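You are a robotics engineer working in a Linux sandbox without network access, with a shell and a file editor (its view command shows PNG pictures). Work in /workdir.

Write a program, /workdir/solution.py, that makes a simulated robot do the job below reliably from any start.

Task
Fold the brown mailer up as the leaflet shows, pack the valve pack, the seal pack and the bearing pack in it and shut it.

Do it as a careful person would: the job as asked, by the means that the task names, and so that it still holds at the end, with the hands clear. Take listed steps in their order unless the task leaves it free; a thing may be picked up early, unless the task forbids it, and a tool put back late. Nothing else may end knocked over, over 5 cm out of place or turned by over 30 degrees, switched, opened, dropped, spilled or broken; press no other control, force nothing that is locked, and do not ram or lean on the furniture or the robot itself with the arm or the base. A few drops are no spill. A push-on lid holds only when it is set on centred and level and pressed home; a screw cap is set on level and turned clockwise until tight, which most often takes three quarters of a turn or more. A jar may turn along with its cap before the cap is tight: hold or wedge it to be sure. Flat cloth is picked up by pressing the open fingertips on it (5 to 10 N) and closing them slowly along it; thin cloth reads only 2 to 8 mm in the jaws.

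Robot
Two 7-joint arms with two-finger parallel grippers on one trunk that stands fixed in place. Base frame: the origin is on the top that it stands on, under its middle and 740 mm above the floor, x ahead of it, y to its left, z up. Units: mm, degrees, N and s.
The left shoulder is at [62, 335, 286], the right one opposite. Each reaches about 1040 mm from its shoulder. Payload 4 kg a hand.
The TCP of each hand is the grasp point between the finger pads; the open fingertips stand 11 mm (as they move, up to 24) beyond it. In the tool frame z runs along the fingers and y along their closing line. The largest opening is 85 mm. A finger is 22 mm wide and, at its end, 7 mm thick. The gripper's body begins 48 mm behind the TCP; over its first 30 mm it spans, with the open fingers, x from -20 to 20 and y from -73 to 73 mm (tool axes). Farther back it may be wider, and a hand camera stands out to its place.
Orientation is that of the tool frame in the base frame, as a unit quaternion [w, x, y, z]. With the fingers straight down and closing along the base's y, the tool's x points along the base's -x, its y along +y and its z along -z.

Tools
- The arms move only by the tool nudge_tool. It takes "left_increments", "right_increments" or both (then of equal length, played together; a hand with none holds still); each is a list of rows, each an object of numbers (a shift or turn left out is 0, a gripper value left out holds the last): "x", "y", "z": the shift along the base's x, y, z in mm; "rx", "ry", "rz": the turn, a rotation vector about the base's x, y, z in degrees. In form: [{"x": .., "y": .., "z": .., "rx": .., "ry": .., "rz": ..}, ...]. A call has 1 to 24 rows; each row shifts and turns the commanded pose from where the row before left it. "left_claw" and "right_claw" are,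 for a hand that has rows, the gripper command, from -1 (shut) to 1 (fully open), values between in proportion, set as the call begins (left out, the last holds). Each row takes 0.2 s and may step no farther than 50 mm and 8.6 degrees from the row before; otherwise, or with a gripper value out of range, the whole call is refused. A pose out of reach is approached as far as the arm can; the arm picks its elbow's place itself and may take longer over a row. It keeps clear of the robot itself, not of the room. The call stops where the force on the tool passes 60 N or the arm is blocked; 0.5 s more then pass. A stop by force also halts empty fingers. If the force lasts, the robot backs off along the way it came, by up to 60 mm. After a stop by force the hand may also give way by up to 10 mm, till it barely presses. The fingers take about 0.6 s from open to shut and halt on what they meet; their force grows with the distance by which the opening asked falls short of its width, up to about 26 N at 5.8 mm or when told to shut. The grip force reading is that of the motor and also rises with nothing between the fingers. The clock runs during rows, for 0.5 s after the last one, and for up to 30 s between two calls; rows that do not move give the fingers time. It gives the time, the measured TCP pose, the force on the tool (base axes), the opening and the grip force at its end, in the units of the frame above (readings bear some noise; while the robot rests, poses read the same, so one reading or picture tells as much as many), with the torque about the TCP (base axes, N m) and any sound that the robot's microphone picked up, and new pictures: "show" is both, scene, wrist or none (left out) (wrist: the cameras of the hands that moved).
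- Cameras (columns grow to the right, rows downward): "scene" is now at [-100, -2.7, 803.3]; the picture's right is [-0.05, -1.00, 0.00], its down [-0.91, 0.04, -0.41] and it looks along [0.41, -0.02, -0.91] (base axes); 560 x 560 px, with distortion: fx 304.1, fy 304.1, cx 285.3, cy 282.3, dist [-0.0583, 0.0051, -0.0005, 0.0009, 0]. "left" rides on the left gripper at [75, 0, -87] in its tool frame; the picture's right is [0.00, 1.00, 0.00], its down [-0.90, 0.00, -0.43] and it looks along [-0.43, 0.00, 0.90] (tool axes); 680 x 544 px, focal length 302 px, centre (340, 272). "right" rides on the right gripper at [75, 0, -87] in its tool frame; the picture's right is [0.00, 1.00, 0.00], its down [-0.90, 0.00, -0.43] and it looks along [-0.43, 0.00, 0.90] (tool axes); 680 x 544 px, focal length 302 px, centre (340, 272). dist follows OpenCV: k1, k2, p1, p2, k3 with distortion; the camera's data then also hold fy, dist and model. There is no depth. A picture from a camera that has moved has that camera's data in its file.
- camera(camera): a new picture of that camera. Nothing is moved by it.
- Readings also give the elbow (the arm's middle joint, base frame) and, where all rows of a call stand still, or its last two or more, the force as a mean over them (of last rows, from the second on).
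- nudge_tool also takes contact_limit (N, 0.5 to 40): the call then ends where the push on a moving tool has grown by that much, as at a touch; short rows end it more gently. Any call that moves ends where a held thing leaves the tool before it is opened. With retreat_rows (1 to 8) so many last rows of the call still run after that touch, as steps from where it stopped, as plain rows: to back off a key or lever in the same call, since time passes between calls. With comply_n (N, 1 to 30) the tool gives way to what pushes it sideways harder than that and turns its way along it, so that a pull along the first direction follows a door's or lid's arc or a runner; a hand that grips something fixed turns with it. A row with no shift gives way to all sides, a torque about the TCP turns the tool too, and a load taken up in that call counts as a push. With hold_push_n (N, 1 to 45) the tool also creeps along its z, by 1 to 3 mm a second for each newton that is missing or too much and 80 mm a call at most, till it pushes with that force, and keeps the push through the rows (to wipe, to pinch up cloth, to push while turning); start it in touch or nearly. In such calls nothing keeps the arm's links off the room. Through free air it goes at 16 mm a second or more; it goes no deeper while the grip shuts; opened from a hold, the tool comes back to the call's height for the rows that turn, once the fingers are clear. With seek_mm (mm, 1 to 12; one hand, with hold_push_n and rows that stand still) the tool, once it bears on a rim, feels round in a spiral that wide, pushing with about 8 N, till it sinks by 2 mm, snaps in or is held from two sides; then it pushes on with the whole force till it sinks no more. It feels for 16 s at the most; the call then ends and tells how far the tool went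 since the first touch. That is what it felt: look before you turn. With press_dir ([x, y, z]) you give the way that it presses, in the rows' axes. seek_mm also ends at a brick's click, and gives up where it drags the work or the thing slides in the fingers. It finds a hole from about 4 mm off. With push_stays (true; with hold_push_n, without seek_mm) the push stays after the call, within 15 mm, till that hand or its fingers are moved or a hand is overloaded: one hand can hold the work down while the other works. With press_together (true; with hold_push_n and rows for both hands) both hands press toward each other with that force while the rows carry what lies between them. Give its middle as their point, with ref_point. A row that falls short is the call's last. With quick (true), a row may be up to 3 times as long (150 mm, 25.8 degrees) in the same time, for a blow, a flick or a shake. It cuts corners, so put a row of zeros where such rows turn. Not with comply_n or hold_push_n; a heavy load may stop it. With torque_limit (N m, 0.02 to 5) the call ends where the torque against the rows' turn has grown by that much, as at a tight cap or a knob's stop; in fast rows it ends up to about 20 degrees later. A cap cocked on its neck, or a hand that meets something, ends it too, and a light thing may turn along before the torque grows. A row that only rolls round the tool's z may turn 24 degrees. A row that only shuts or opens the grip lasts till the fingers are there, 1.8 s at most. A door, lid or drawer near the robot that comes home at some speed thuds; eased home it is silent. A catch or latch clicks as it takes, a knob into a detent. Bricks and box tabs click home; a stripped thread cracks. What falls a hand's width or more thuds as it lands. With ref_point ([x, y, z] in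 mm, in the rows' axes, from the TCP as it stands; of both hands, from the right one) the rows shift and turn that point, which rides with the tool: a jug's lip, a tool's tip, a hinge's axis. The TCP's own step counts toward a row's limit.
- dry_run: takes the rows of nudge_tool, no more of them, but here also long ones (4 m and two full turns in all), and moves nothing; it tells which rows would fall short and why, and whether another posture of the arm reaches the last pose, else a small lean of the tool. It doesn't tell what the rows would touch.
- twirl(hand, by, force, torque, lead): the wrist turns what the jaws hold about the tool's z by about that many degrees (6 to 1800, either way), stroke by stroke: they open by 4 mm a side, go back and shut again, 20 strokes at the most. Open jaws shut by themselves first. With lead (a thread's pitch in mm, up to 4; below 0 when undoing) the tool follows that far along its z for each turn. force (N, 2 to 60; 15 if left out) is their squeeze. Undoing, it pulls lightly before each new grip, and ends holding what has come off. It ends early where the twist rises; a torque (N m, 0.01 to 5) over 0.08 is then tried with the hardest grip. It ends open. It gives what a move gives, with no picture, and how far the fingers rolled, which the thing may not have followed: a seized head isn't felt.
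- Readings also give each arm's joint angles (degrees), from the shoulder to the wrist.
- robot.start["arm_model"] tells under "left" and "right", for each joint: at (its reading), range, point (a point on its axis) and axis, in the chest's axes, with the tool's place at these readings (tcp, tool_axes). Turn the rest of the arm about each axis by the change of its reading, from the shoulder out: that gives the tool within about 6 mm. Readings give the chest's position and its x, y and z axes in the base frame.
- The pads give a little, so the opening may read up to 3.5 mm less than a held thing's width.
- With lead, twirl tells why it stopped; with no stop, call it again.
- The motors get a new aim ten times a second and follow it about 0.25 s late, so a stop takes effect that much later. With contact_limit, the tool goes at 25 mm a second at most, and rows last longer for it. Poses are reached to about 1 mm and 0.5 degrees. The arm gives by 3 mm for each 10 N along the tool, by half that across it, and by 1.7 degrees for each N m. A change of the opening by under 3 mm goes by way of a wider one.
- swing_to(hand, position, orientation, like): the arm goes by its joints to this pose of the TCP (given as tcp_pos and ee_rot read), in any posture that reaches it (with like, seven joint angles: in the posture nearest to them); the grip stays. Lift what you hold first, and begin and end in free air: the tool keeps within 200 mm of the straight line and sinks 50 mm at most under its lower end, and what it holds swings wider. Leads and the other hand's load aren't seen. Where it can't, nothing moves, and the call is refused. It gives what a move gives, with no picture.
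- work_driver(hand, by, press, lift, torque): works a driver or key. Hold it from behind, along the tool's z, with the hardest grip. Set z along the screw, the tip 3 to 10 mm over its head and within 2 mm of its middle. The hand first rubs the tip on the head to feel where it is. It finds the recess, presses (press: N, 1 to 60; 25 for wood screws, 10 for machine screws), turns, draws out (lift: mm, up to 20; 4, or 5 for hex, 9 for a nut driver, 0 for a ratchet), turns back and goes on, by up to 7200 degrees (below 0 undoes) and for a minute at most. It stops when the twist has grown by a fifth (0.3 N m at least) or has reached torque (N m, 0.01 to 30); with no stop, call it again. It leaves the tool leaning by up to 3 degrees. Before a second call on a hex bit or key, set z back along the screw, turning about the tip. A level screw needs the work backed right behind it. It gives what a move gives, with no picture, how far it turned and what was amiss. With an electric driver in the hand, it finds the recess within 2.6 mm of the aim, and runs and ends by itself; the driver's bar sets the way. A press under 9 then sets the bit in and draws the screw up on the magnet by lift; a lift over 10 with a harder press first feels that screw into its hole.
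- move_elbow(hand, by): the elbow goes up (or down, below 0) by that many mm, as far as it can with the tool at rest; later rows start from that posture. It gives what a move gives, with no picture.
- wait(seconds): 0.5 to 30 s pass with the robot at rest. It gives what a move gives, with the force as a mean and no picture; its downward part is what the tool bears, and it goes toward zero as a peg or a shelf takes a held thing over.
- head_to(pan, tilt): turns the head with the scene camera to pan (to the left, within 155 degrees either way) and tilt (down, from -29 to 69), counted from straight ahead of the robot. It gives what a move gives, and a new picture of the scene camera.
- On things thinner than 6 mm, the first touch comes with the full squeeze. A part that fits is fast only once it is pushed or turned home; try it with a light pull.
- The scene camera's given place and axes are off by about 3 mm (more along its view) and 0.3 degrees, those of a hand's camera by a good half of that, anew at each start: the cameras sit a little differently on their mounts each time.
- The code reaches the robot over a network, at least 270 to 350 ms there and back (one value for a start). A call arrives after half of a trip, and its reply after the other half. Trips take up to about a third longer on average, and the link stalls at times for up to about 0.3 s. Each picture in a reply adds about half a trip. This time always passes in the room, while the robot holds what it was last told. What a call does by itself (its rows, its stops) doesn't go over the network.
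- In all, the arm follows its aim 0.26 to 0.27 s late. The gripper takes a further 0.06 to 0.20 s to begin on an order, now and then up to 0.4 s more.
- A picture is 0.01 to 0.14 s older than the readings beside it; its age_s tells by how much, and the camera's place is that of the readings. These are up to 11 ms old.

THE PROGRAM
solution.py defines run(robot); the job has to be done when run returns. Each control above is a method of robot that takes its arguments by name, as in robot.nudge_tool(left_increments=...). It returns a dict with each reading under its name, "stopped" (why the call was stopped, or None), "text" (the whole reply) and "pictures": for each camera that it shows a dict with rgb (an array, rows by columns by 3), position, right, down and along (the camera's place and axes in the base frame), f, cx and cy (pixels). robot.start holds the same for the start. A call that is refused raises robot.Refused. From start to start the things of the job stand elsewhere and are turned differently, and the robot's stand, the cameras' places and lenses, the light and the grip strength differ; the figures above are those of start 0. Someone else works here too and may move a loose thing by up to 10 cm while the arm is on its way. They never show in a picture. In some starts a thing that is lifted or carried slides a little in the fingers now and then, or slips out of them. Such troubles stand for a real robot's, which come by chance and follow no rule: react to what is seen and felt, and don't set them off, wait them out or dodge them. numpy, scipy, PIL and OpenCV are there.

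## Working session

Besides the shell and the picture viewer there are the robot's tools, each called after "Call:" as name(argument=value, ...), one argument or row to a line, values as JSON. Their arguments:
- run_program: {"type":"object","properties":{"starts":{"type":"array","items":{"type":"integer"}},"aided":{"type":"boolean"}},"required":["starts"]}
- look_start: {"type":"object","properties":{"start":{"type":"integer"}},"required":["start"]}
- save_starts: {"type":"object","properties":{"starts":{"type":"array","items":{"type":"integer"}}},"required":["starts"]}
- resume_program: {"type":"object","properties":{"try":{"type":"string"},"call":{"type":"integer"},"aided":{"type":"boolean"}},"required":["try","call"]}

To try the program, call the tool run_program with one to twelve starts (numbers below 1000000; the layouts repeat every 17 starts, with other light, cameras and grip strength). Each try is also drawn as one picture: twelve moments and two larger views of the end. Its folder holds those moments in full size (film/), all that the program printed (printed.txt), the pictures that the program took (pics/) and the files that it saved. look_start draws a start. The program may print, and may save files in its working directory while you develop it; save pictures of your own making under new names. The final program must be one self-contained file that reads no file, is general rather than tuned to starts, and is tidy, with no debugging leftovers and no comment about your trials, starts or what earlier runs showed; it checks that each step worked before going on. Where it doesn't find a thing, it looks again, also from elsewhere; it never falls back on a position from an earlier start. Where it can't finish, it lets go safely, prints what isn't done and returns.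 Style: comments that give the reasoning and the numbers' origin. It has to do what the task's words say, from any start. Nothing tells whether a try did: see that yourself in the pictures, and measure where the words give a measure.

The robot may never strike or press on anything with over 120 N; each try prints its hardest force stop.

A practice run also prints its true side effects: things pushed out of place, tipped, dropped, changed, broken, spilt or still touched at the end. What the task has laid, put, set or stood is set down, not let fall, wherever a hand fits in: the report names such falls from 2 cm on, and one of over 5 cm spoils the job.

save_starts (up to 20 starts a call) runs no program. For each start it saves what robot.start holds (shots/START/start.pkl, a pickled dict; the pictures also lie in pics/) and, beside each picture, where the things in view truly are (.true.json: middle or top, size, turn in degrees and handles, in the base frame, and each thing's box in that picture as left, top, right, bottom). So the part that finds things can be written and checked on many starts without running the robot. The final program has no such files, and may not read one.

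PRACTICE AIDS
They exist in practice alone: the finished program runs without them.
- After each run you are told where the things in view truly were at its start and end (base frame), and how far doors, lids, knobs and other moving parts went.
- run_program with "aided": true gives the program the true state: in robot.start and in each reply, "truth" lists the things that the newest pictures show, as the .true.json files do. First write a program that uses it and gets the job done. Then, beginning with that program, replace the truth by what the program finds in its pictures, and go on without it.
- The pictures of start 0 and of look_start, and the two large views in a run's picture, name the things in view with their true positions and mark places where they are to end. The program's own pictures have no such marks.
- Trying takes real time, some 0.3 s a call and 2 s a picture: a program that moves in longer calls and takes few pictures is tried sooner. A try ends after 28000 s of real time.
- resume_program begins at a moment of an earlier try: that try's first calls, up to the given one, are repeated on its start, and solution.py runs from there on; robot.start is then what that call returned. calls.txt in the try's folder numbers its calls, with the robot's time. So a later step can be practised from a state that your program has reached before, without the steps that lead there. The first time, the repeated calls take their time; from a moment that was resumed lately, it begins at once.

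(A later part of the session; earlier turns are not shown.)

```bash
cd /workdir && cat dev/plans.py
```

```text
# ------------------------------------------------------------------- plans
# Each way of doing a step is a Plan: hand poses in the mailer frame. A step
# offers many, with different leans and rolls of the hand, so that one of them
# suits an arm wherever the mailer lies.

Plan = collections.namedtuple("Plan", "poses opening cost push jaws newtons", defaults=(0, 0, None, (), 0))

CAMERAS = (-V, V, U, -U)
GRIP_JAWS = 30.0
END = np.array([0, 0, TIP])
# The shut fingers end 22 by 15 mm; 6 mm farther up they are 26 mm thick.
FINGERTIP = np.array([(x, s * y, z) for y, z in ((7.5, 0), (13, -6)) for x in (-PAD_X, PAD_X) for s in (1, -1)])


def lean(out=0, back=0, camera=-V):
    """Tool axes of a hand that points down, its body leaning toward +u (out) and +v (back)."""
    return turn(U, -back) @ turn(V, out) @ frame(-W, camera)


def put(point, axes, part=END):
    """The TCP pose that puts a part of the tool on a point."""
    return np.asarray(point, float) - axes @ part, axes


def standing(point, axes):
    """The shut fingers with their lowest corner at the point's height."""
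    return put(np.asarray(point, float) - (FINGERTIP @ axes.T)[:, 2].min() * W, axes)


def against(box, panel, flat, axes):
    """The shut hand laid on a panel's outer face, its tip at that point of the blank or as near as it gets."""
    normal = -box.panel(panel)[0][:, 2]
    pose = put(box.on(panel, (*flat, 0)) + (FINGERTIP @ axes.T @ -normal).max() * normal, axes)
    face = box.on(panel, PANEL_POINTS[panel]) + HINGE_W * normal
    return shifted(pose, hand_overlap(pose, 0, face, normal) * normal)


def fingers_first(pose, box, panel, within=38):
    """Whether the fingertips, and not the hand's body, bear on the panel."""
    axes, shift = box.panel(panel)
    return (shift - pose[0] - pose[1] @ END) @ axes[:, 2] < within


def backed_off(pose, cloud, way, margin, opening=0):
    """The pose shifted along a way till it is clear of the cloud."""
    while hand_gap(pose, opening, cloud) < margin:
        pose = shifted(pose, 8 * way)
    return pose


def clears(poses, opening, clouds, margin=3.0):
    return all(hand_gap(p, opening, c) > margin for p, c in zip(poses, clouds))


def above_table(poses, opening, least=7.0):
    return all(hand_corners(p, opening)[:, 2].min() > least for p in poses)


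def prising(box, panel, edge, push, axes, bite, bent):
    """A flat panel prised up by its 3 mm edge to 115 degrees, from where it springs back to about 58.

    The first pose just touches the edge. The finger is then aimed a bite into
    it (the arm gives, 1.8 N a mm across the tool and 3.3 along it), so that
    friction carries the edge along the arc that bent(angle) gives."""
    corners = FINGERTIP[:4] @ axes.T
    lead = corners @ (push - 3 * W)
    part = END + FINGERTIP[:4][lead > lead.max() - 0.5].mean(0)
    edge = np.array([*edge, 0.0])
    poses = [put(edge + W, axes, part), put(edge - 0.5 * push - 0.5 * W, axes, part)]
    poses += [put(edge + bite * push - 0.5 * W, axes, part)] * 2
    for angle in (2.5, 6, 11, 18, 26, 35, 45, 56, 67, 79, 91, 103, 115):
        point = box.folded(bent(angle)).on(panel, edge + bite * (1 - angle / 250) * push)
        poses.append(put(point - 0.5 * W, axes, part))
    return poses + [shifted(poses[-1], 14 * W - 22 * push)]


def holds(states, places):
    """Ways to press the card on the table that stay clear of its raised parts in all these states."""
    cloud = np.vstack([state.points() for state in states])
    cloud = cloud[cloud[:, 2] > 6]
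    plans = []
    for place, (out, back), camera in itertools.product(
            places, [(0, 0), (12, 0), (-12, 0), (0, 12), (0, -12), (22, 0), (-22, 0), (0, 22), (0, -22), (0, -36)], CAMERAS):
        pose = standing((*place, CARD), lean(out, back, camera))
        poses = [shifted(pose, 12 * W), shifted(pose, W)]
        if clears(poses, 0, [cloud] * 2, 2):
            cost = np.hypot(*np.subtract(place, places[0])) / 50 + np.hypot(out, back) / 6
            plans.append(Plan(poses, 0, cost, jaws=(0, 0), newtons=38))
    return plans


def side_folds(s, outer, roll):
    """Of the two creases beside the wall's top, the one next to the inner wall gives first."""
    return {("outer", s): outer, ("top", s): max(roll - 100, 0) * 9 / 8, ("inner", s): min(roll, 100) - max(roll - 100, 0) / 8}


# The four panels with a free edge that are short enough to be prised up:
# (way to the edge, its distance from the floor's middle, places along it).
# The places avoid the front wall's thumb notch and the inner walls' tabs.
ENDS = {"front": (-V, FRONT_V, (30, -30, 65, -65)), "tuck": (V, TUCK_V, (0, 35, -35, 60, -60)),
        ("inner", 1): (U, INNER_U, (0,)), ("inner", -1): (-U, INNER_U, (0,))}


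def bent(panel, angle):
    return side_folds(panel[1], 0, angle) if panel[0] == "inner" else {panel: angle}


def prisings(box, panel):
    """An end panel prised up, the narrow side of the fingers to its edge."""
    way, far, places = ENDS[panel]
    along = np.cross(way, W)
    plans = []
    for at, tilt, camera in itertools.product(places, (0, 15, -15, 28, -28), (way, -way)):
        axes = turn(way, tilt) @ frame(-W, camera)
        poses = prising(box, panel, (far * way + at * along)[:2], -way, axes, 8, functools.partial(bent, panel))
        plans.append(Plan(poses, 0, abs(at) / 20 + abs(tilt) / 6, -way))
    return plans


def grips(states, panel, tilts=(0, 15, -15, 30, -30)):
    """An end panel held between the pads, 33 mm deep, through these states; the first pose is the approach."""
    way, far, places = ENDS[panel]
    along = np.cross(way, W)
    clouds = [state.points(without=[panel]) for state in states]
    plans = []
    for at, tilt, camera in itertools.product(places, tilts, (along, -along)):
        grip = put((far - 33) * way + at * along + HINGE_W * W, turn(W, tilt) @ frame(-way, camera))
        poses = [state.carry(panel, grip) for state in states]
        if clears(poses, 0, clouds) and above_table(poses[:1], GRIP_JAWS, 3):
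            poses = [states[0].local(state.place(pose)) for state, pose in zip(states, poses)]
            plans.append(Plan([drawn(poses[0], 50), *poses], GRIP_JAWS, abs(at) / 20 + abs(tilt) / 6))
    return plans


def wall_pushes(box):
    """The front wall pushed from outside to 141 degrees, from where it springs back to about 80."""
    states = [box.folded({"front": a}) for a in (box.folds["front"], *range(63, 142, 13), 115, 92, 76)]
    plans = []
    for u, out, back, camera in itertools.product((35, -35, 70, -70), (0, 14, -14, 28, -28), (-10, -24), CAMERAS):
        poses = [against(state, "front", (u, -FLOOR_V - 47), lean(out, back, camera)) for state in states]
        if above_table(poses, 0) and fingers_first(poses[0], states[0], "front"):
            poses = [shifted(poses[0], -20 * V), *poses, shifted(poses[-1], -25 * V)]
            plans.append(Plan(poses, 0, abs(out) / 6 + abs(u) / 25 + 2 * abs(camera[0])))
    return plans


def sweeps(box, flap, angles, places, leans):
    """A flap swept round by the shut fingers. Leans are (out, back) at the start and at the end, and their cost."""
    s = flap[1]
    states = [box.folded({flap: a}) for a in angles]
    clouds = [state.points(without=[flap]) for state in states]
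    plans = []
    for (first, last, cost), camera in itertools.product(leans, CAMERAS):
        poses = []
        for state, place, cloud, share in zip(states, places, clouds, np.clip(np.maximum.accumulate(angles) / 110, 0, 1)):
            out, back = np.add(first, share * np.subtract(last, first))
            poses.append(against(state, flap, place, lean(s * out, back, camera)))
            if hand_gap(poses[-1], 0, cloud) < 1 or not fingers_first(poses[-1], state, flap):
                break
        else:
            if above_table(poses, 0):
                plans.append(Plan(poses, 0, cost))
    return plans


def ear_sweeps(box, name, s):
    """An ear swept to 150 degrees, from where it springs back to about 80.

    The finger starts at the ear's end, clear of the lid's wing, and ends low
    down, where it has little leverage on the wall."""
    k = 1 if name == "back ear" else -1
    angles = np.array([box.folds[name, s] - 7, *range(10, 151, 20), 120, 90, 66])
    places = np.column_stack([s * (WALL_U + np.interp(angles, (0, 20, 60), (61, 56, 46))),
                              k * (FLOOR_V + np.interp(angles, (20, 110), (37, 24)))])
    leans = [((out, first), (late, last), abs(out - 15) / 10 + abs(first - last) / 8 + abs(last) / 8)
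             for out, late in [(0, 0), (12, 12), (24, 12), (36, 24)]
             for first, last in [(0, 0), (-12, -12), (-24, -24), (12, 12), (12 * k, 0), (0, -14)]]
    return sweeps(box, (name, s), angles, places, leans)


def wing_sweeps(box, s):
    """A wing of the upright lid swept to 152 degrees; held there, it springs back to nearly a right angle."""
    angles = np.array([box.folds["wing", s] - 16, *range(12, 153, 20), 120, 90, 66])
    leans = [((out, first), (late, last), abs(out - 15) / 10 + abs(first - last) / 12)
             for out, late in [(0, 0), (15, 15), (30, 30), (15, 30), (30, 15)]
             for first, last in [(0, -20), (0, -35), (-12, -25), (-12, -40), (12, -20)]]
    return sweeps(box, ("wing", s), angles, [(s * (LID_U + 41), BACK_V + 90)] * len(angles), leans)


def ear_holds(box, s):
    """Both long walls drawn upright and the box held down, by two fingertips on the top edges of this side's ears.

    The ears stand 5 mm too high for the roll while the walls lean out, and
    friction locks them there. They are also carried inward, so that the press
    falls inside the floor's edge and the box cannot tip."""
    goal = {"front": 93, "back": 93, ("front ear", s): 112, ("back ear", s): 112}
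    plans = []
    for out, camera in itertools.product((0, -10, 10), (U, -U)):
        poses, jaws = [], []
        for share, press in ((0, -13), (0, 5), (0.35, 5), (0.7, 5), (0.95, 5)):
            state = box.folded({n: box.folds[n] + share * (a - box.folds[n]) for n, a in goal.items()})
            front, back = (state.on((n, s), (s * 151, k * 120, HINGE_W)) for n, k in (("front ear", -1), ("back ear", 1)))
            jaws.append(min(back[1] - front[1] - PAD_T, 85))
            tips = (front + back) / 2 + (abs(front - back)[2] / 2 - press) * W
            poses.append(put(tips, lean(s * out, 0, camera), reach(jaws[-1]) * W))
        if clears(poses[:1], jaws[0], [box.points(without=[("front ear", s), ("back ear", s)])], 0):
            plans.append(Plan(poses, jaws[0], abs(out) / 6, jaws=jaws, newtons=11))
    return plans


ROLL_JAWS = (44.0, 30.0, 18.0, 9.3)
SANDWICH_U = 104.85


def rolls(box, s):
    """An inner wall rolled over: the upper finger bends it in, then the jaws close over both walls.

    The hand ends leaning along the wall, so that the edge of its palm can press the wall's top."""
    plans = []
    for first, last in itertools.product((-8, -16, -28), (-36, -40)):
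        def astride(jaws, half, back):
            """Both fingertips on the V of the upright outer wall and the inner wall."""
            leg = (jaws / 2 - 3.15 - HINGE_W * cos(half)) / sin(half) if half else 50
            top = np.array([s * (FLOOR_U - 3.15 * cos(half)), 0, 65.2 + 3.15 * sin(half)])
            axes = turn(V, s * half) @ lean(0, back, -V)
            point = top + (leg * cos(half) - HINGE_W * sin(half)) * lean(s * half)[:, 2]
            return put(point - (8 + 0.8 * (back - first)) * V, axes, reach(jaws) * W)

        wide = ROLL_JAWS[0]
        poses = [shifted(astride(wide, 45, first), (s * u, 0, w)) for u, w in ((117, 23), (82, 28), (52, 31), (34, 28), (20, 21), (8, 11))]
        poses += [astride(wide, half, back) for half, back in zip((45, 38, 32, 27, 24, 22), np.linspace(first, last, 6))]
        poses += [astride(jaws, np.degrees(np.arcsin(max(jaws / 2 - 4.65, 0) / 46)).round(1), last) for jaws in ROLL_JAWS[1:]]
        lid = box.points(without=[n for n in PANELS if n not in ("lid", "tuck", ("wing", s))])
        if clears(poses, wide, [lid] * len(poses)) and above_table(poses, wide, 4):
            plans.append(Plan(poses, wide, abs(first + 8) / 6 + abs(last + 36) / 3))
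    return plans


def tuck_holds(box):
    """The upright lid held by its tuck flap and pressed down, so that the box stays put."""
    return [Plan([*plan.poses, plan.poses[-1]], GRIP_JAWS, plan.cost, jaws=(GRIP_JAWS, GRIP_JAWS, 0), newtons=12)
            for plan in grips([box], "tuck")]


RIM_W, RIM_JAWS = 66.7, 62.0


def rim_holds():
    """The box pressed down by two fingertips on the outer edge of a side wall's top, beside the lid's way."""
    plans = []
    for s, v, out in itertools.product((1, -1), (14, -10), (13, 20)):
        pose = put((s * 102, v, RIM_W + 7 * sin(out)), lean(s * out, 0, s * U), (-PAD_X, 0, reach(RIM_JAWS)))
        plans.append(Plan([shifted(pose, 14 * W), shifted(pose, W)], RIM_JAWS, out / 2 - v / 10, jaws=(RIM_JAWS,) * 2, newtons=22))
    return plans


SHUT_JAWS, TUCK_TOUCH = 42.0, 37.0


def shuttings(box, bend):
    """The lid shut with its corner between the open fingers: one bends the tuck flap in, the other presses the lid.

    The flap has to be past 103 degrees to get behind the front wall; the arm's
    give costs some 12 more. Then the hand rocks back over the second finger."""
    lid, tuck = box.folds["lid"], box.folds["tuck"]
    way = [(lid - 8, tuck), *zip(np.linspace(lid + 3, max(lid + 6, 40), 5), np.linspace(tuck + 6, tuck + 16, 5)),
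           (46, 85), (50, 104), (54, bend), (62, bend), (70, bend)]
    half, tips = SHUT_JAWS / 2, reach(SHUT_JAWS)
    plans = []
    for u, out, most, camera in itertools.product((0, 30, -30), (0, 12, -12), (10, -2), (U, -U)):
        poses = []
        for lid, tuck in way:
            state = box.folded({"lid": lid, "tuck": tuck})
            back = 90 - lid - np.degrees(np.arcsin(TUCK_TOUCH * sin(tuck) / SHUT_JAWS))
            axes = turn(U, -min(back, most)) @ lean(out, 0, camera)
            side = np.sign(axes[1, 1])
            ends = np.array([(x, -side * (half + y), tips) for x in (-PAD_X, PAD_X) for y in (0, PAD_T)])
            normal = state.panel("tuck")[0][:, 2]
            depth = ends @ axes.T @ normal
            point = state.on("tuck", (u, LID_V + TUCK_TOUCH, 0)) - (depth.max() - depth[::2].mean()) * normal
            poses.append(put(point, axes, ends[::2].mean(0)))
        for lid, from_corner, back in ((72, 36, -14), (76, 26, 4), (81, 24, 8), (86, 24, 6), (90, 24, 3)):
            point = box.folded({"lid": lid}).on("lid", (u, LID_V - from_corner, -PAD_X * sin(abs(out))))
            poses.append(put(point, turn(U, -back) @ lean(out, 0, camera), (0, side * half, tips)))
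        cost = abs(u) / 20 + abs(out) / 3 + (10 - most) / 6
        plans.append(Plan([shifted(poses[0], 15 * W + 10 * V), *poses], SHUT_JAWS, cost))
    return plans


# name: (length, width, height), place along the box and the hand's lean there.
# The knuckles are wider than the room beside the side walls, so the outer two
# packs are set down on their inner edge; the narrowest goes between them last.
PACKS = {"valve pack": ((85, 40, 20), -58, 20), "seal pack": ((60, 45, 17), 57, -20), "bearing pack": ((75, 35, 17), -1, 0)}
```

```bash
cd /workdir && cat dev/job.py; cat dev/dbg.py; cat dev/e2.py; cat dev/b.sh
```

```text
# ----------------------------------------------------------------- the job

HOLD_N = 38
WRIST = 20


def twist(plan, hold):
    """Cost of pushing past the holding finger: the blank turns under it at about 0.9 N m."""
    if plan.push is None:
        return 0
    bite = (plan.poses[2][0] - plan.poses[0][0]) @ plan.push
    lever = np.cross(plan.poses[0][0] - hold.poses[-1][0], plan.push)[2]
    return (1.8 * bite * lever / 200) ** 2


def towed(box, goal):
    """States on the straight way to the goal's place."""
    a, b = (np.array([m.x, m.y, m.yaw]) for m in (box, goal))
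    n = int(max(1, np.ceil(np.hypot(*(b - a)[:2]) / 25), np.ceil(abs(b - a)[2] / 5)))
    return [box.moved(*(a + t * (b - a))) for t in np.linspace(0, 1, n + 1)]


def split(items, cuts):
    return [items[a:b] for a, b in zip((0, *cuts), (*cuts, None))]


class Job:
    def __init__(self, robot):
        self.robot, self.rig = robot, Rig(robot)
        self.box, self.hold = None, None

    def cloud(self):
        return self.box.to_base(self.box.points())

    def ranked(self, hand, plans, paths):
        """(score, room, plan, balls) of the plans that this arm can follow, best first."""
        if not plans:
            return []
        rig, arm = self.rig, self.rig.arms[hand]
        places, axes = map(np.array, zip(*map(stack, paths)))
        room, balls = rig.survey(hand, (places, axes), plans[0].opening)
        room = np.minimum(room.min(1), 30)
        way = np.abs(arm.joints((places[:, 0], axes[:, 0])) - arm.joints(rig.aim[hand])).max(1)
        score = room - [plan.cost for plan in plans] - way / 40
        return [(score[k], room[k], plans[k], balls[k]) for k in np.argsort(-score) if room[k] > 0]

    def pairings(self, plans, holding, box, part=slice(None)):
        """(score, hand, plan, hold) for the ways in which one arm works while the other holds, best first."""
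        found = []
        for hand in HANDS:
            works = self.ranked(hand, plans, [[box.place(p) for p in plan.poses] for plan in plans])
            rests = self.ranked(OTHER[hand], holding, [[box.place(plan.poses[-1])] for plan in holding])
            if not rests:
                continue
            still = np.array([rest[3][0] for rest in rests])
            for score, room, plan, balls in works[:12]:
                apart = ball_gap(still, balls[part][::-2])
                # Crossed wrists can trap each other between the card and the post.
                crossed = (still[:, WRIST, 1] - balls[part][:, WRIST, 1].mean()) * (1 if hand == "left" else -1)
                total = [score + rest[0] - 30 + min(g - 25, 0) + 12 * self.holds_so(OTHER[hand], rest[2])
                         - twist(plan, rest[2]) - max(c + 30, 0) / 6
                         if g > 2 else -np.inf for rest, g, c in zip(rests, apart, crossed)]
                k = int(np.argmax(total))
                if np.isfinite(total[k]):
                    found.append((total[k], hand, plan, rests[k][2]))
        return sorted(found, key=lambda item: -item[0])

    def holds_so(self, hand, hold):
        return hand in self.rig.pressing and max(gap(self.hold.poses[-1], hold.poses[-1])) < 0.5

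    def begin(self, plans, holding):
        """Bring one hand to the start of the best plan and hold the mailer down with the other."""
        rig, box = self.rig, self.box
        for _, hand, plan, hold in self.pairings(plans, holding, box)[:8]:
            first = plan.poses[0] if plan.push is None else shifted(plan.poses[0], 12 * W - 7 * plan.push)
            goals, helper = {hand: box.place(first)}, OTHER[hand]
            if not self.holds_so(helper, hold):
                goals[helper] = box.place(hold.poses[0])
            for h in rig.gripping & set(goals):
                self.let_go(h)
            grip = {hand: plan.opening, helper: hold.opening}
            moves = rig.route(goals, self.cloud(), grip)
            if moves is not None:
                break
        else:
            raise Trouble("the arms find no way to work together")
        self.trace('begin', _, hand, plan, hold)
        rig.follow(moves, grip)
        if helper in goals:
            for pose, jaws in zip(hold.poses[1:], hold.jaws[1:]):
                rig.move(helper, [box.place(pose)], grip=jaws, step=15)
            if hold.jaws[-1] < hold.jaws[0] == GRIP_JAWS:
                rig.gripping.add(helper)
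            rig.press(helper, hold.newtons); self.trace('peek', helper)
            self.hold = hold
        return hand, plan

    def prise(self, hand, plan):
        """Feel for the edge 1 mm over the table, where no friction is felt; the rest of the plan moves with it."""
        rig, box = self.rig, self.box
        touch, push = box.place(plan.poses[0]), box.axes @ plan.push
        rig.move(hand, [shifted(touch, -6 * push)])
        rig.aim[hand] = rig.pose(hand)
        if not rig.move(hand, [shifted(touch, -5 * push), shifted(touch, 6 * push)], contact_limit=3, step=2):
            raise Trouble("no edge was felt")
        late = (rig.pose(hand)[0] - touch[0]) @ push
        self.trace('edge', late)
        path = [shifted(box.place(pose), late * push) for pose in plan.poses[1:]]
        rig.move(hand, path[:1] + path[:3])
        self.trace('bite', rig.force(hand) @ box.axes)
        return path[2:]

    def prise_up(self, panel, holding):
        hand, plan = self.begin(prisings(self.box, panel), holding)
        path = self.prise(hand, plan)
        self.rig.move(hand, path[:-1]); self.trace('peek', hand)
        self.rig.move(hand, path[-1:])
        self.box = self.box.folded(bent(panel, 58))

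    def lift_front(self):
        self.prise_up("front", holds([self.box.folded({"front": 100})], [(u, v) for v in (35, 52) for u in (30, -30, 70, -70)]))

    def take(self, hand, plan):
        path = [self.box.place(p) for p in plan.poses]
        self.rig.move(hand, path[1:2])
        self.rig.move(hand, path[1:2], grip=0)
        self.trace('peek', hand)
        self.rig.gripping.add(hand)
        return path[1:]

    def let_go(self, hand):
        self.rig.gripping.discard(hand)
        at = self.rig.pose(hand)
        self.rig.move(hand, [at] * 2 + [drawn(at, 45)], grip=GRIP_JAWS)

    def raise_walls(self, roomy, near):
        """With the front wall in hand: to the roomy place, floor tipped over the held lid and laid back, to the near place."""
        rig, box = self.rig, self.box
        there = [box] + [m.folded({"front": 80}) for m in towed(box, roomy)]
        tipping = [roomy.folded({"floor": a, "back": a, "front": 80 - a * 0.84}) for a in range(10, 101, 10)]
        back = [roomy.folded({"floor": a, "back": max(a, 76), "front": 80 - a * 0.84}) for a in (100, 107, 114, 121, 128, 135, 141, 130, 120, 105, 90, 76, 62, 48, 36, 24, 12, 0)]
        home = towed(back[-1], near)
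        over = [home[-1].folded({"front": a}) for a in (88, 96, 104, 112, 96, 78, 60)]
        plans = grips(there + tipping + back + home + over, "front")
        cuts = np.cumsum([len(x) for x in (there, tipping, back, home)])
        holding = holds(tipping[-3:], [(u, v) for v in (115, 150) for u in (45, -45, 80, -80)])
        holding = [h._replace(poses=[box.local(roomy.place(p)) for p in h.poses]) for h in holding]
        for _, hand, plan, hold in self.pairings(plans, holding, box, slice(cuts[0], cuts[1] + 1))[:8]:
            moves = rig.route({hand: box.place(plan.poses[0]), OTHER[hand]: rig.parked(OTHER[hand])}, self.cloud(), {hand: plan.opening})
            if moves is not None:
                break
        else:
            raise Trouble("no arm can move the mailer")
        self.trace('begin', _, hand, plan, hold)
        helper, rest = OTHER[hand], shifted(box.place(hold.poses[-1]), -W)
        rig.follow(moves, {hand: plan.opening, helper: 0})
        there, up, down, home, over = (list(part) for part in split(self.take(hand, plan), cuts))
        rig.move(hand, [shifted(p, W) for p in there[1:]] + there[-1:], step=25); self.trace('peek', hand)
        self.box = roomy.folded({"front": 80})
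        rig.follow(rig.route({helper: shifted(rest, 12 * W)}, self.cloud(), {helper: 0}), {helper: 0})
        rig.move(helper, [shifted(rest, W)])
        rig.press(helper, 20)
        rig.move(hand, up + [shifted(down[0], -3.5 * W)], rest=2); self.trace('peek', hand)
        sink = 3.5 + np.clip((14 - rig.force(hand)[2]) / 3.3, -2, 3)
        down[:4] = [shifted(p, -sink * share * W) for p, share in zip(down, (1, 1, 0.8, 0.5))]
        rig.move(hand, down[:1]); self.trace('peek', hand)
        self.box = tipping[-1]
        rig.follow(rig.route({helper: rig.parked(helper)}, self.cloud(), {helper: 0}), {helper: 0}); self.trace('peek', hand)
        rig.move(hand, down[1:4]); self.trace('peek', hand)
        if not MOCK and SEEN['back'] < 100: raise Trouble('slid')
        rig.move(hand, down[4:7], rest=18); self.trace('peek', hand)
        rig.move(hand, down[7:11]); self.trace('peek', hand)
        rig.move(hand, down[11:]); self.trace('peek', hand)
        rig.move(hand, [shifted(p, W) for p in home] + over[:-3], step=25, rest=8); self.trace('peek', hand)
        rig.move(hand, over[-3:])
        self.let_go(hand); self.trace('peek', hand)
        self.box = near.folded({"front": 58, "back": 76})

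    def overfold(self):
        rig, box = self.rig, self.box
        hand, plan = self.begin(wall_pushes(box), holds([box.folded({"front": 141})], [(u, v) for v in (15, 30) for u in (45, -45, 75, -75)]))
        path = [box.place(p) for p in plan.poses]
        rig.move(hand, path[1:-4], rest=12); self.trace('peek', hand)
        rig.move(hand, path[-4:])
        self.box = box.folded({"front": 80})

    def side_holds(self, s, states):
        return holds(states, [(-45 * s, -10), (0, -10), (-70 * s, -10), (-45 * s, 20)])

    def fold_ear(self, name, s):
        rig, box = self.rig, self.box
        hand, plan = self.begin(ear_sweeps(box, name, s), self.side_holds(s, [box.folded({(name, s): a}) for a in (120, 150)]))
        path = [box.place(p) for p in plan.poses]
        rig.move(hand, path[1:-3], rest=3); self.trace('peek', hand)
        rig.move(hand, path[-3:])
        self.box = box.folded({(name, s): 80})

    def lift_outer(self, s):
        rig, panel = self.rig, ("inner", s)
        holding = self.side_holds(s, [self.box.folded(side_folds(s, 90, 135))])
        self.prise_up(panel, holding)
        box = self.box
        states = [box] + [box.folded(side_folds(s, a, 58 - max(a - 50, 0) / 2)) for a in (*range(8, 97, 8), 80, 65, 50)]
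        hand, plan = self.begin(grips(states, panel), holding)
        path = self.take(hand, plan)
        rig.move(hand, path[1:7]); self.trace('peek', hand)
        rig.move(hand, path[7:-3], rest=3); self.trace('peek', hand)
        rig.move(hand, path[-3:])
        self.let_go(hand); self.trace('peek', hand)
        self.box = box.folded(side_folds(s, 50, 50))

    def roll(self, s):
        rig, box = self.rig, self.box
        first = box.folds["top", -s] < 60
        holding = ear_holds(box, -s) if first else self.side_holds(s, [box.folded(side_folds(s, 90, a)) for a in (90, 135)])
        hand, plan = self.begin(rolls(box.folded({"back": 92}), s), holding)
        self.trace('peek', OTHER[hand])
        path = [box.place(p) for p in plan.poses]
        rig.move(hand, path[1:7], step=20)
        rig.move(hand, path[7:12])
        for pose, jaws in zip(path[12:], (*ROLL_JAWS[1:-1], 0)):
            rig.move(hand, [pose] * 2, grip=jaws)
        self.trace('peek', hand)
        clicks = 0
        for jaws in (0, 6, 9.5, 0, 6, 9.5):
            rig.move(hand, [rig.aim[hand]], grip=jaws, rest=6, hold_push_n=45, press_dir=[0, 0, -1]); self.trace('peek', hand)
            clicks += rig.reply["text"].count("click") + 2 * MOCK
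            if clicks >= 2:
                break
        else:
            raise Trouble("no click")
        at = rig.pose(hand)
        rig.move(hand, [shifted(at, 4 * W)] * 2 + [shifted(at, 80 * W - 12 * box.axes[:, 1])], grip=25)
        self.box = box.folded({"front": 90, "back": 90, "lid": 5, ("front ear", s): 90, ("back ear", s): 90} | side_folds(s, 90, 180))

    def fold_wing(self, s):
        rig, box = self.rig, self.box
        hand, plan = self.begin(wing_sweeps(box, s), tuck_holds(box))
        path = [box.place(p) for p in plan.poses]
        rig.move(hand, path[1:5]); self.trace('peek', hand)
        rig.move(hand, path[5:-3]); self.trace('peek', hand)
        rig.reply = self.robot.wait(seconds=8); self.trace('peek', hand)
        rig.move(hand, path[-3:]); self.trace('peek', hand)
        self.box = box.folded({("wing", s): 87})

    def fold_tuck(self):
        rig, box = self.rig, self.box
        states = [box] + [box.folded({"tuck": a, "lid": -b}) for a, b in zip((*range(10, 111, 10), 90, 70, 55), (*np.linspace(2, 22, 11), 18, 14, 10))]
        hand, plan = self.begin(grips(states, "tuck", (0, 20, -20, 40, -40, 55, -55)), rim_holds())
        path = self.take(hand, plan)
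        rig.move(hand, path[1:-3], rest=3); self.trace('peek', hand)
        rig.move(hand, path[-3:])
        self.let_go(hand); self.trace('peek', hand)
        self.box = states[-1]

    def shut(self, bend):
        rig, box = self.rig, self.box
        hand, plan = self.begin(shuttings(box, bend), rim_holds())
        path = [box.place(p) for p in plan.poses]
        rig.move(hand, path[1:7], step=15); self.trace('peek', hand)
        rig.move(hand, path[7:10], step=15); self.trace('peek', hand); self.trace('side', hand)
        if rig.move(hand, path[10:12], contact_limit=8) and not MOCK:
            self.trace('peek', hand)
            rig.move(hand, path[9:5:-1] + [shifted(path[5], 50 * W)], step=15)
            return False
        self.trace('peek', hand); self.trace('side', hand)
        rig.move(hand, path[12:14], step=15); self.trace('peek', hand)
        rig.move(hand, path[14:], step=15); self.trace('peek', hand)
        rig.move(hand, path[-1:], rest=10, hold_push_n=12, press_dir=[0, 0, -1]); self.trace('peek', hand); self.trace('side', hand)
        rig.move(hand, [shifted(rig.pose(hand), 50 * W)], step=10); self.trace('peek', hand)
        self.box = box.folded({"lid": 90, "tuck": 90})
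        return True

    def pack(self, name, x, y, yaw):
        rig, box = self.rig, self.box
        (length, width, height), u, tilt = PACKS[name]
        wide, options = width + 24, []
        for hand, way, back in itertools.product(HANDS, (1, -1), (0, 15, 30)):
            grasp = put((0, 0, height - 9 + PAD_X * sin(back) / 2), lean(0, -back, -V), reach(width) * W)
            spin = turn(W, yaw - 90 * way)
            take = (spin @ grasp[0] + (x, y, 0), spin @ grasp[1])
            tip = turn(V, tilt)
            edge = np.array([np.sign(tilt) * width / 2, 0, 0])
            down = box.place((tip @ (grasp[0] - edge) + edge + (u, -3, CARD), tip @ grasp[1]))
            paths = [[shifted(take, 70 * W), take], [shifted(down, 85 * W), down]]
            room = min(rig.survey(hand, stack(path), wide)[0].min() for path in paths)
            far = np.abs(rig.arms[hand].joints(take) - rig.arms[hand].joints(down)).max()
            options.append((min(room, 30) - back / 3 - far / 20, room, hand, paths))
        for _, room, hand, ((over, take), (above, down)) in sorted(options, key=lambda o: -o[0]):
            moves = rig.route({hand: over, OTHER[hand]: rig.parked(OTHER[hand])}, self.cloud(), {hand: wide})
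            print(name, hand, round(room), hand_gap(box.local(down), width + 10, box.points(without=["floor"])).round(1), moves is not None)
            if moves: break
        rig.follow(moves, {hand: wide})
        rig.move(hand, [take], step=30)
        rig.move(hand, [take] * 2, grip=0); self.trace('peek', hand)
        rig.move(hand, [over])
        rig.follow(rig.route({hand: above}, self.cloud(), {}), {})
        rig.move(hand, [shifted(down, 6 * W)], step=30); self.trace('peek', hand)
        rig.aim[hand] = rig.pose(hand)
        rig.move(hand, [shifted(down, -4 * W)], step=2, contact_limit=3); self.trace('peek', hand)
        rig.move(hand, [rig.aim[hand]] * 2 + [shifted(drawn(rig.aim[hand], 25), 60 * W)], grip=width + 10); self.trace('peek', hand)

# ---- development helpers (not part of the final program)
from PIL import Image
import pickle
np.set_printoptions(precision=1,suppress=True,linewidth=200)
MOCK=globals().get('MOCK',False)
NAMES={'front wall':'front','back wall':'back','lid':'lid','tuck flap':'tuck'}
for _s,_n in ((1,'right'),(-1,'left')):
    for _a,_b in (('front ear','front ear'),('back ear','back ear'),('outer wall','outer'),('wall top','top'),('inner wall','inner'),('lid wing','wing')): NAMES[f'{_n} {_a}']=(_b,_s)
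def short(n): return n if isinstance(n,str) else ''.join(w[0] for w in n[0].split())+'+-'[n[1]<0]
SEEN={}
def true_mailer(reply,old=None,show=True):
    T={t['name'].replace('brown mailer ',''):t for t in reply.get('truth') or []}
    folds={NAMES[n]:t['now'] for n,t in T.items() if n in NAMES}
    m=T.get('brown mailer'); now=dict(folds)
    if m: now|=dict(X=m['centre'][0],Y=m['centre'][1],yaw=m['yaw'],tilt=m['tilt'])
    now|={n[0]+k:t['centre'][i] for n,t in T.items() if n.endswith('pack') for i,k in enumerate('xyz')}
    ch={n:a for n,a in now.items() if abs(a-SEEN.get(n,0))>.9}; SEEN.update(ch)
    if show and not MOCK: print('   T',' '.join(f'{short(n)}={a:.0f}' for n,a in sorted(ch.items(),key=lambda t:short(t[0]))))
    if MOCK and old is not None: return old
    if m is None: return old.folded(folds)
    return Mailer(*m['centre'][:2],m['yaw'],(old.folds if old else {})|folds)
def peek(job,camera='scene'):
    return true_mailer(job.robot.camera(camera=camera),job.box)
def tilt_of(p):
    a=p[1]; c=a[:,0]; return f"lean({np.degrees(np.arctan2(-a[0,2],-a[2,2])):.0f},{np.degrees(np.arcsin(-a[1,2])):.0f},{'+-'[int(c[np.abs(c[:2]).argmax()]<0)]}{'uv'[np.abs(c[:2]).argmax()]})@{(p[0]+a@END).round()}"
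def trace(job,what,*a):
    rig,m=job.rig,job.box
    if what in('begin','drag'): print(f"{what} t={rig.reply['time_s']:.0f} {a[0]:.0f}",a[1],tilt_of(a[2].poses[0]),*(['hold',tilt_of(a[3].poses[-1])] if len(a)>3 else []))
    elif MOCK: pass
    elif what=='side': print('  side',end=''); peek(job,a[0]); print('  other',job.rig.force(OTHER[a[0]]),end=''); peek(job,OTHER[a[0]])
    elif what=='peek':
        h=a[0]; extra=[l[:90] for l in rig.reply['text'].split('\n') if any(w in l for w in ('sound','hear','click','reach','itself','crack'))]+[str(rig.reply['stopped'])[:70]]*bool(rig.reply['stopped'])
        print(' ',m.from_base(rig.point(h,(0,0,reach(rig.opening[h])))).round(),'F',rig.force(h)@m.axes,'w',rig.width(h),*extra,end=''); peek(job)
    else: print(' ',what,*[np.round(x,1) if not isinstance(x,str) else x for x in a])
Job.trace=trace
def stuck(job):
    rig,box=job.rig,job.box
    for h in HANDS:
        o=rig.survey(OTHER[h],stack([rig.aim[OTHER[h]]]),0)[1]
        print('WHY',h,tilt_of((box.from_base(rig.aim[h][0]),box.axes.T@rig.aim[h][1])),rig.margins(h,stack([rig.aim[h]]),rig.opening[h],o,job.cloud()),'can leave',rig.free_path(h,rig.aim[h],rig.parked(h),o,job.cloud(),rig.opening[h]) is not None)
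_begin=Job.begin
def begin_why(job,plans,holding,*a,**k):
    try: return _begin(job,plans,holding,*a,**k)
    except Trouble as e:
        box=job.box; f=job.pairings(plans,holding,box)
        print('WHY',e,'plans',len(plans),'holds',len(holding),'ranked',{h:(len(job.ranked(h,plans,[[box.place(p) for p in q.poses] for q in plans])),len(job.ranked(h,holding,[[box.place(q.poses[-1])] for q in holding]))) for h in HANDS},'pairs',len(f))
        stuck(job)
        for x in f[:3]: print('WHY',round(x[0]),x[1],tilt_of(x[2].poses[0]),tilt_of(x[3].poses[-1]))
        raise
Job.begin=begin_why

def keep(robot):
    if not MOCK: pickle.dump(dict(robot.start),open('start.pkl','wb'))
def run(robot):
    F={'front':90,'back':90,'lid':-6,'tuck':53}
    for s in (1,-1): F|={('front ear',s):90,('back ear',s):90,('wing',s):80}|side_folds(s,90,180)
    keep(robot); j=Job(robot); j.box=Mailer(318,1,89,F)
    def see():
        b=peek(j); j.box=j.box.moved(b.x,b.y,b.yaw)
        if not MOCK: j.box=j.box.folded({'lid':SEEN.get('lid',-6),'tuck':SEEN.get('tuck',53)})
    j.rig.opening={'left':0,'right':30}
    j.rig.pressing.add('left'); j.hold=Plan([put((0,0,0),frame(-W,U))])
    for bend in (124,134):
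        if j.shut(bend): break
        see()
    see()
    j.rig.follow(j.rig.route({h:j.rig.parked(h) for h in HANDS},j.cloud(),{}),{}); see()
    j.rig.reply=robot.wait(seconds=10); see()
cd /workdir; cat dev/core.py dev/rig.py dev/plans.py dev/job.py dev/dbg.py "$@" > solution.py
```

```bash
cd /workdir && ls runs | tail -5 && ls runs/043_start12 runs/043_start12/film runs/043_start12/pics && cat runs/043_start12/printed.txt && cat dev/mock.py dev/top.py
```

```text
039_start12
040_start12
041_start12
042_start12
043_start12
runs/043_start12:
calls.txt
film
film.png
pics
printed.txt
solution.py
start.pkl

runs/043_start12/film:
00_270s.png
01_302s.png
02_337s.png
03_377s.png
04_424s.png
05_477s.png
06_491s.png
07_498s.png
08_503s.png
09_511s.png
10_518s.png
11_530s.png

runs/043_start12/pics:
303_scene.json
303_scene.png
308_scene.json
308_scene.png
310_scene.json
310_scene.png
312_scene.json
312_scene.png
313_right.json
313_right.png
314_left.json
314_left.png
316_scene.json
316_scene.png
317_right.json
317_right.png
318_left.json
318_left.png
320_scene.json
320_scene.png
322_scene.json
322_scene.png
324_scene.json
324_scene.png
325_right.json
325_right.png
326_left.json
326_left.png
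328_scene.json
328_scene.png
329_scene.json
329_scene.png
332_scene.json
332_scene.png
334_scene.json
334_scene.png
begin t=477 18 right lean(-0,10,+u)@[-30. 110. 232.] hold lean(20,-0,+u)@[110.  14.  61.]
  [111.  11.  62.] F [-1.1  0.1 22.5] w 65.5   T X=307 back=85 be+=90 bx=309 bz=12 fe+=90 front=91 i+=87 lid=-2 o+=90 sx=171 sy=-310 sz=9 t+=92 t-=83 tuck=53 w+=77 w-=82 yaw=94
  [-32. -33. 157.] F [ 1.1 -1.1  4.5] w 43.5   T back=91 i+=86 lid=24 t+=95 tuck=99
  [-32. -22. 108.] F [-1.2 -1.9  2.6] w 41.6   T i-=96 lid=5 tuck=123
  side   T vx=315 vy=-56 vz=13
  other [ 0.6 -0.5 21.7]   T fe-=90
  [-32. -29.  81.] F [-0.5  1.6  0. ] w 42.2   T lid=9 o-=90
  side   T 
  other [ 0.4 -0.9 21.9]   T 
  [-31. -55.  92.] F [-0.1  0.4 -0.7] w 42.2   T tuck=68
  [-31. -61.  67.] F [-0.   0.9  0.5] w 42.2   T 
  [-31. -60.  24.] F [-0.3  3.3 13. ] w 43.1   T be-=90
  side   T 
  other [ 0.8  0.1 22.3]   T 
  [-32. -59.  73.] F [-0.8  0.4  0.4] w 42.0   T 
   T 
   T t+=94
   T 
# offline stand-in for the robot: kinematics only
import os, pickle, json, numpy as np
from scipy.spatial.transform import Rotation
class Mock:
    class Refused(Exception): pass
    def __init__(s,n,ns):
        s.ns=ns; s.start=pickle.load(open(f'/workdir/shots/{n}/start.pkl','rb')); s.t=0; s.calls=0; s.pics=0
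        T={}
        if os.environ.get('FROM'): s.start=pickle.load(open(os.environ['FROM'],'rb'))
        else:
         for c in ('scene','left','right'):
            for t in json.load(open(f'/workdir/shots/{n}/pics/000_{c}.true.json'))['things']: T[t['name']]=t
         s.start['truth']=list(T.values())
        s.arms={h:ns['Arm'](s.start,h) for h in ('left','right')}
        s.P={}; s.w={'left':85,'right':85}
        for h in s.arms:
            w,x,y,z=s.start[h+'_ee_rot']; s.P[h]=(np.array(s.start[h+'_tcp_pos']),Rotation.from_quat([x,y,z,w]).as_matrix())
    def reply(s,stopped=None):
        r=dict(s.start); r['stopped']=stopped; r['text']=''; r['time_s']=s.t; s.calls+=1
        for h,(p,R) in s.P.items():
            x,y,z,w=Rotation.from_matrix(R).as_quat(); r[h+'_tcp_pos']=list(p); r[h+'_ee_rot']=[w,x,y,z]; r[h+'_gripper_width']=s.w[h]
            j=s.arms[h].joints(s.P[h])
            r[h+'_joint angles']=list(j)
        return r
    def nudge_tool(s,**k):
        n=0; worst={}
        for h in s.P:
            if h+'_claw' in k: s.w[h]=(k[h+'_claw']+1)*42.5
            n=max(n,len(k.get(h+'_increments',[])))
        assert 1<=n<=24
        stop=None
        if 'contact_limit' in k and getattr(s,'touch',True): n=max(1,int(n*.7)); stop='touch'
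        for i in range(n):
            B={}
            for h in s.P:
                if h+'_increments' in k:
                    r=k[h+'_increments'][i]; d=np.array([r.get(a,0) for a in ('x','y','z','rx','ry','rz')])
                    assert np.linalg.norm(d[:3])<=50 and np.linalg.norm(d[3:])<=8.6
                    s.P[h]=(s.P[h][0]+d[:3],Rotation.from_rotvec(d[3:],degrees=True).as_matrix()@s.P[h][1])
                j=s.arms[h].joints(s.P[h])
                sl=s.arms[h].slack(j)
                if sl<2: worst[h]=min(worst.get(h,(99,)),(round(sl),str(j.round())))
                B[h]=s.arms[h].balls(s.P[h],j,s.w[h])
                g=(s.ns['post_gap'](B[h][6:,:3])-B[h][6:,3]).min()
                if g<3: worst[h+' post']=min(worst.get(h+' post',(99,)),(round(g),))
            if len(B)==2:
                g=s.ns['ball_gap'](*B.values())
                if g<3: worst['arms']=min(worst.get('arms',(99,)),(round(g),))
        s.t+=n*.2+.9
        if worst: print('!! MOCK call',s.calls,worst)
        return s.reply(stop)
    def swing_to(s,hand,position,orientation,like=None):
        w,x,y,z=orientation; s.P[hand]=(np.array(position),Rotation.from_quat([x,y,z,w]).as_matrix()); s.t+=5; return s.reply()
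    def wait(s,seconds): s.t+=seconds; return s.reply()
    def head_to(s,pan,tilt): s.t+=1.5; s.pics+=1; return s.reply()
    def camera(s,camera): s.t+=.4; s.pics+=1; return s.reply()
if __name__=='__main__':
    import sys,time
    for n in sys.argv[1:]:
        ns={'MOCK':True}; exec(compile(open('/workdir/solution.py').read(),'solution.py','exec'),ns)
        m=Mock(int(n),ns); t=time.time(); ns['run'](m); print('start',n,'sim',round(m.t),'calls',m.calls,'pics',m.pics,'cpu',round(time.time()-t,1))
import numpy as np, cv2, pickle, json
from PIL import Image
def proj(p,X):
    d=X-p['position']; z=d@p['along']; x=d@p['right']/z; y=d@p['down']/z
    if 'dist' in p:
        k1,k2,p1,p2,k3=p['dist']; r=x*x+y*y; f=1+k1*r+k2*r*r+k3*r**3
        x,y=x*f+2*p1*x*y+p2*(r+2*x*x),y*f+p1*(r+2*y*y)+2*p2*x*y
    return x*p['f']+p['cx'],y*p.get('fy',p['f'])+p['cy']
S=.25
xs=np.arange(900,-500,-1/S); ys=np.arange(850,-850,-1/S); yy,xx=np.meshgrid(ys,xs)
W=Image.new('RGB',(len(ys)*4,len(xs)*5))
for i in range(17):
    p=pickle.load(open(f'shots/{i}/start.pkl','rb'))['pictures']['scene']
    x,y=proj(p,np.stack([xx,yy,0*xx],-1))
    im=cv2.remap(p['rgb'],x.astype('f4'),y.astype('f4'),cv2.INTER_LINEAR)
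    for X in (0,200,400,600): cv2.line(im,(0,int((900-X)*S)),(999,int((900-X)*S)),(255,0,0))
    for Y in (-330,0,330): cv2.line(im,(int((850-Y)*S),0),(int((850-Y)*S),999),(255,0,0))
    cv2.putText(im,str(i),(5,25),0,.9,(255,0,255),2)
    W.paste(Image.fromarray(im),((i%4)*len(ys),(i//4)*len(xs)))
W.save('pics/m3.png')
```

View /workdir/runs/043_start12/film.png

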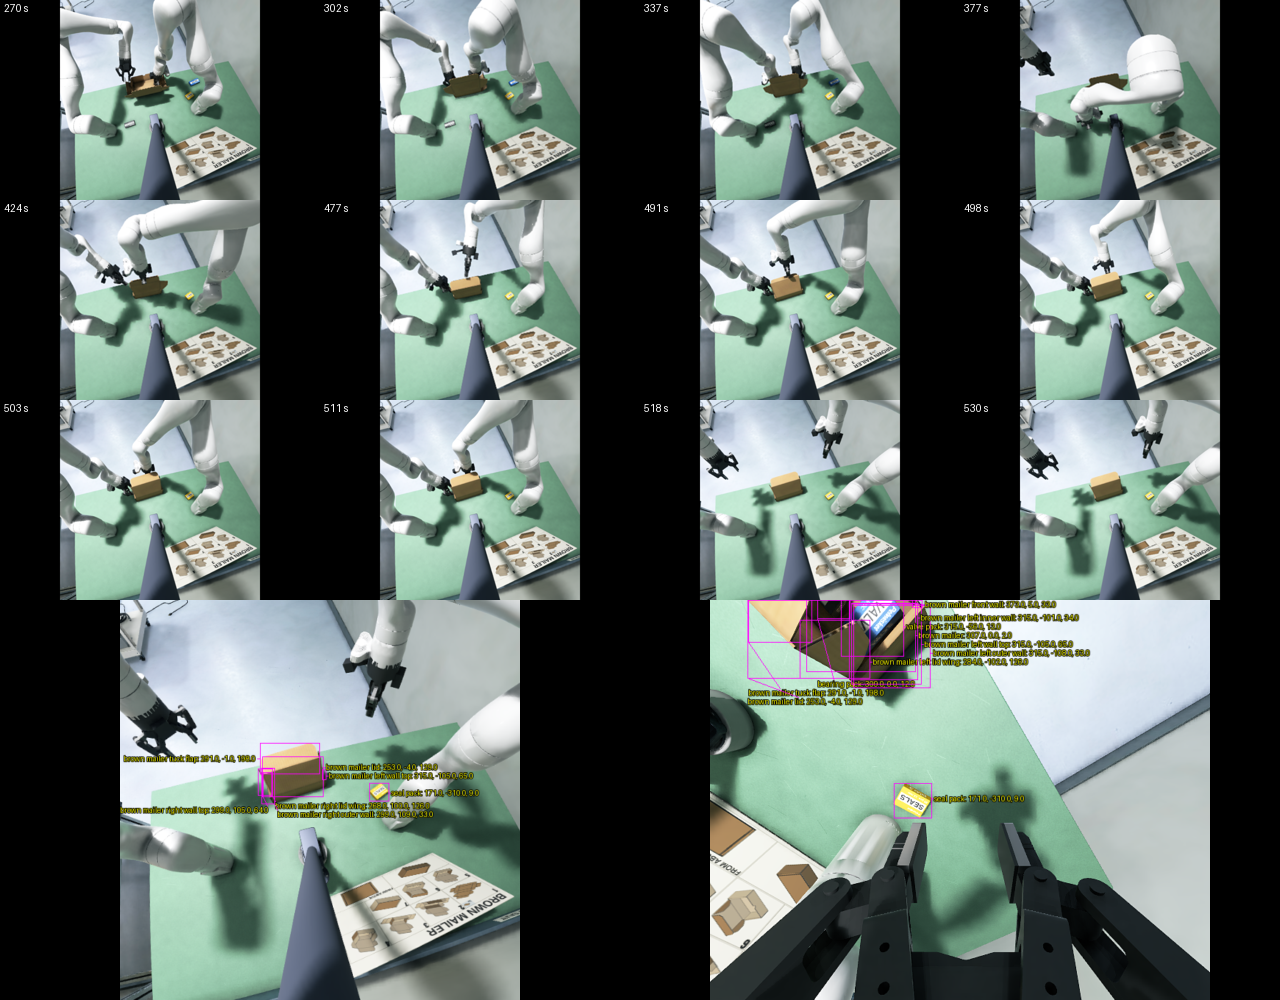

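```bash
cd /workdir && python3 -c "
from PIL import Image
ims=[Image.open(f'runs/043_start12/pics/{n}.png').convert('RGB').resize((680,544)) for n in ('313_right','314_left','317_right','318_left')]
W=Image.new('RGB',(1360,1088))
for i,im in enumerate(ims): W.paste(im,((i%2)*680,(i//2)*544))
W.save('pics/m.png')"; sed -n '250,340p' runs/043_start12/calls.txt | cut -c1-150 | tail -45
```

```text
250 472.8 s camera
251 475.0 s nudge_tool
252 476.5 s nudge_tool
253 476.9 s camera
254 477.4 s camera
255 479.4 s nudge_tool
256 483.5 s nudge_tool
257 484.6 s nudge_tool
258 486.5 s nudge_tool
259 486.8 s camera
260 490.9 s nudge_tool
261 491.3 s camera
262 493.6 s nudge_tool
263 493.9 s camera
264 494.4 s camera
265 495.0 s camera
266 497.4 s nudge_tool
267 497.7 s camera
268 498.3 s camera
269 498.8 s camera
270 500.9 s nudge_tool
271 501.2 s camera
272 502.9 s nudge_tool
273 503.2 s camera
274 506.5 s nudge_tool
275 506.9 s camera
276 507.4 s camera
277 508.0 s camera
278 510.3 s nudge_tool
279 510.6 s camera
280 511.2 s camera
281 513.9 s nudge_tool
282 517.9 s nudge_tool
283 518.2 s camera
284 529.3 s wait
285 529.7 s camera
```

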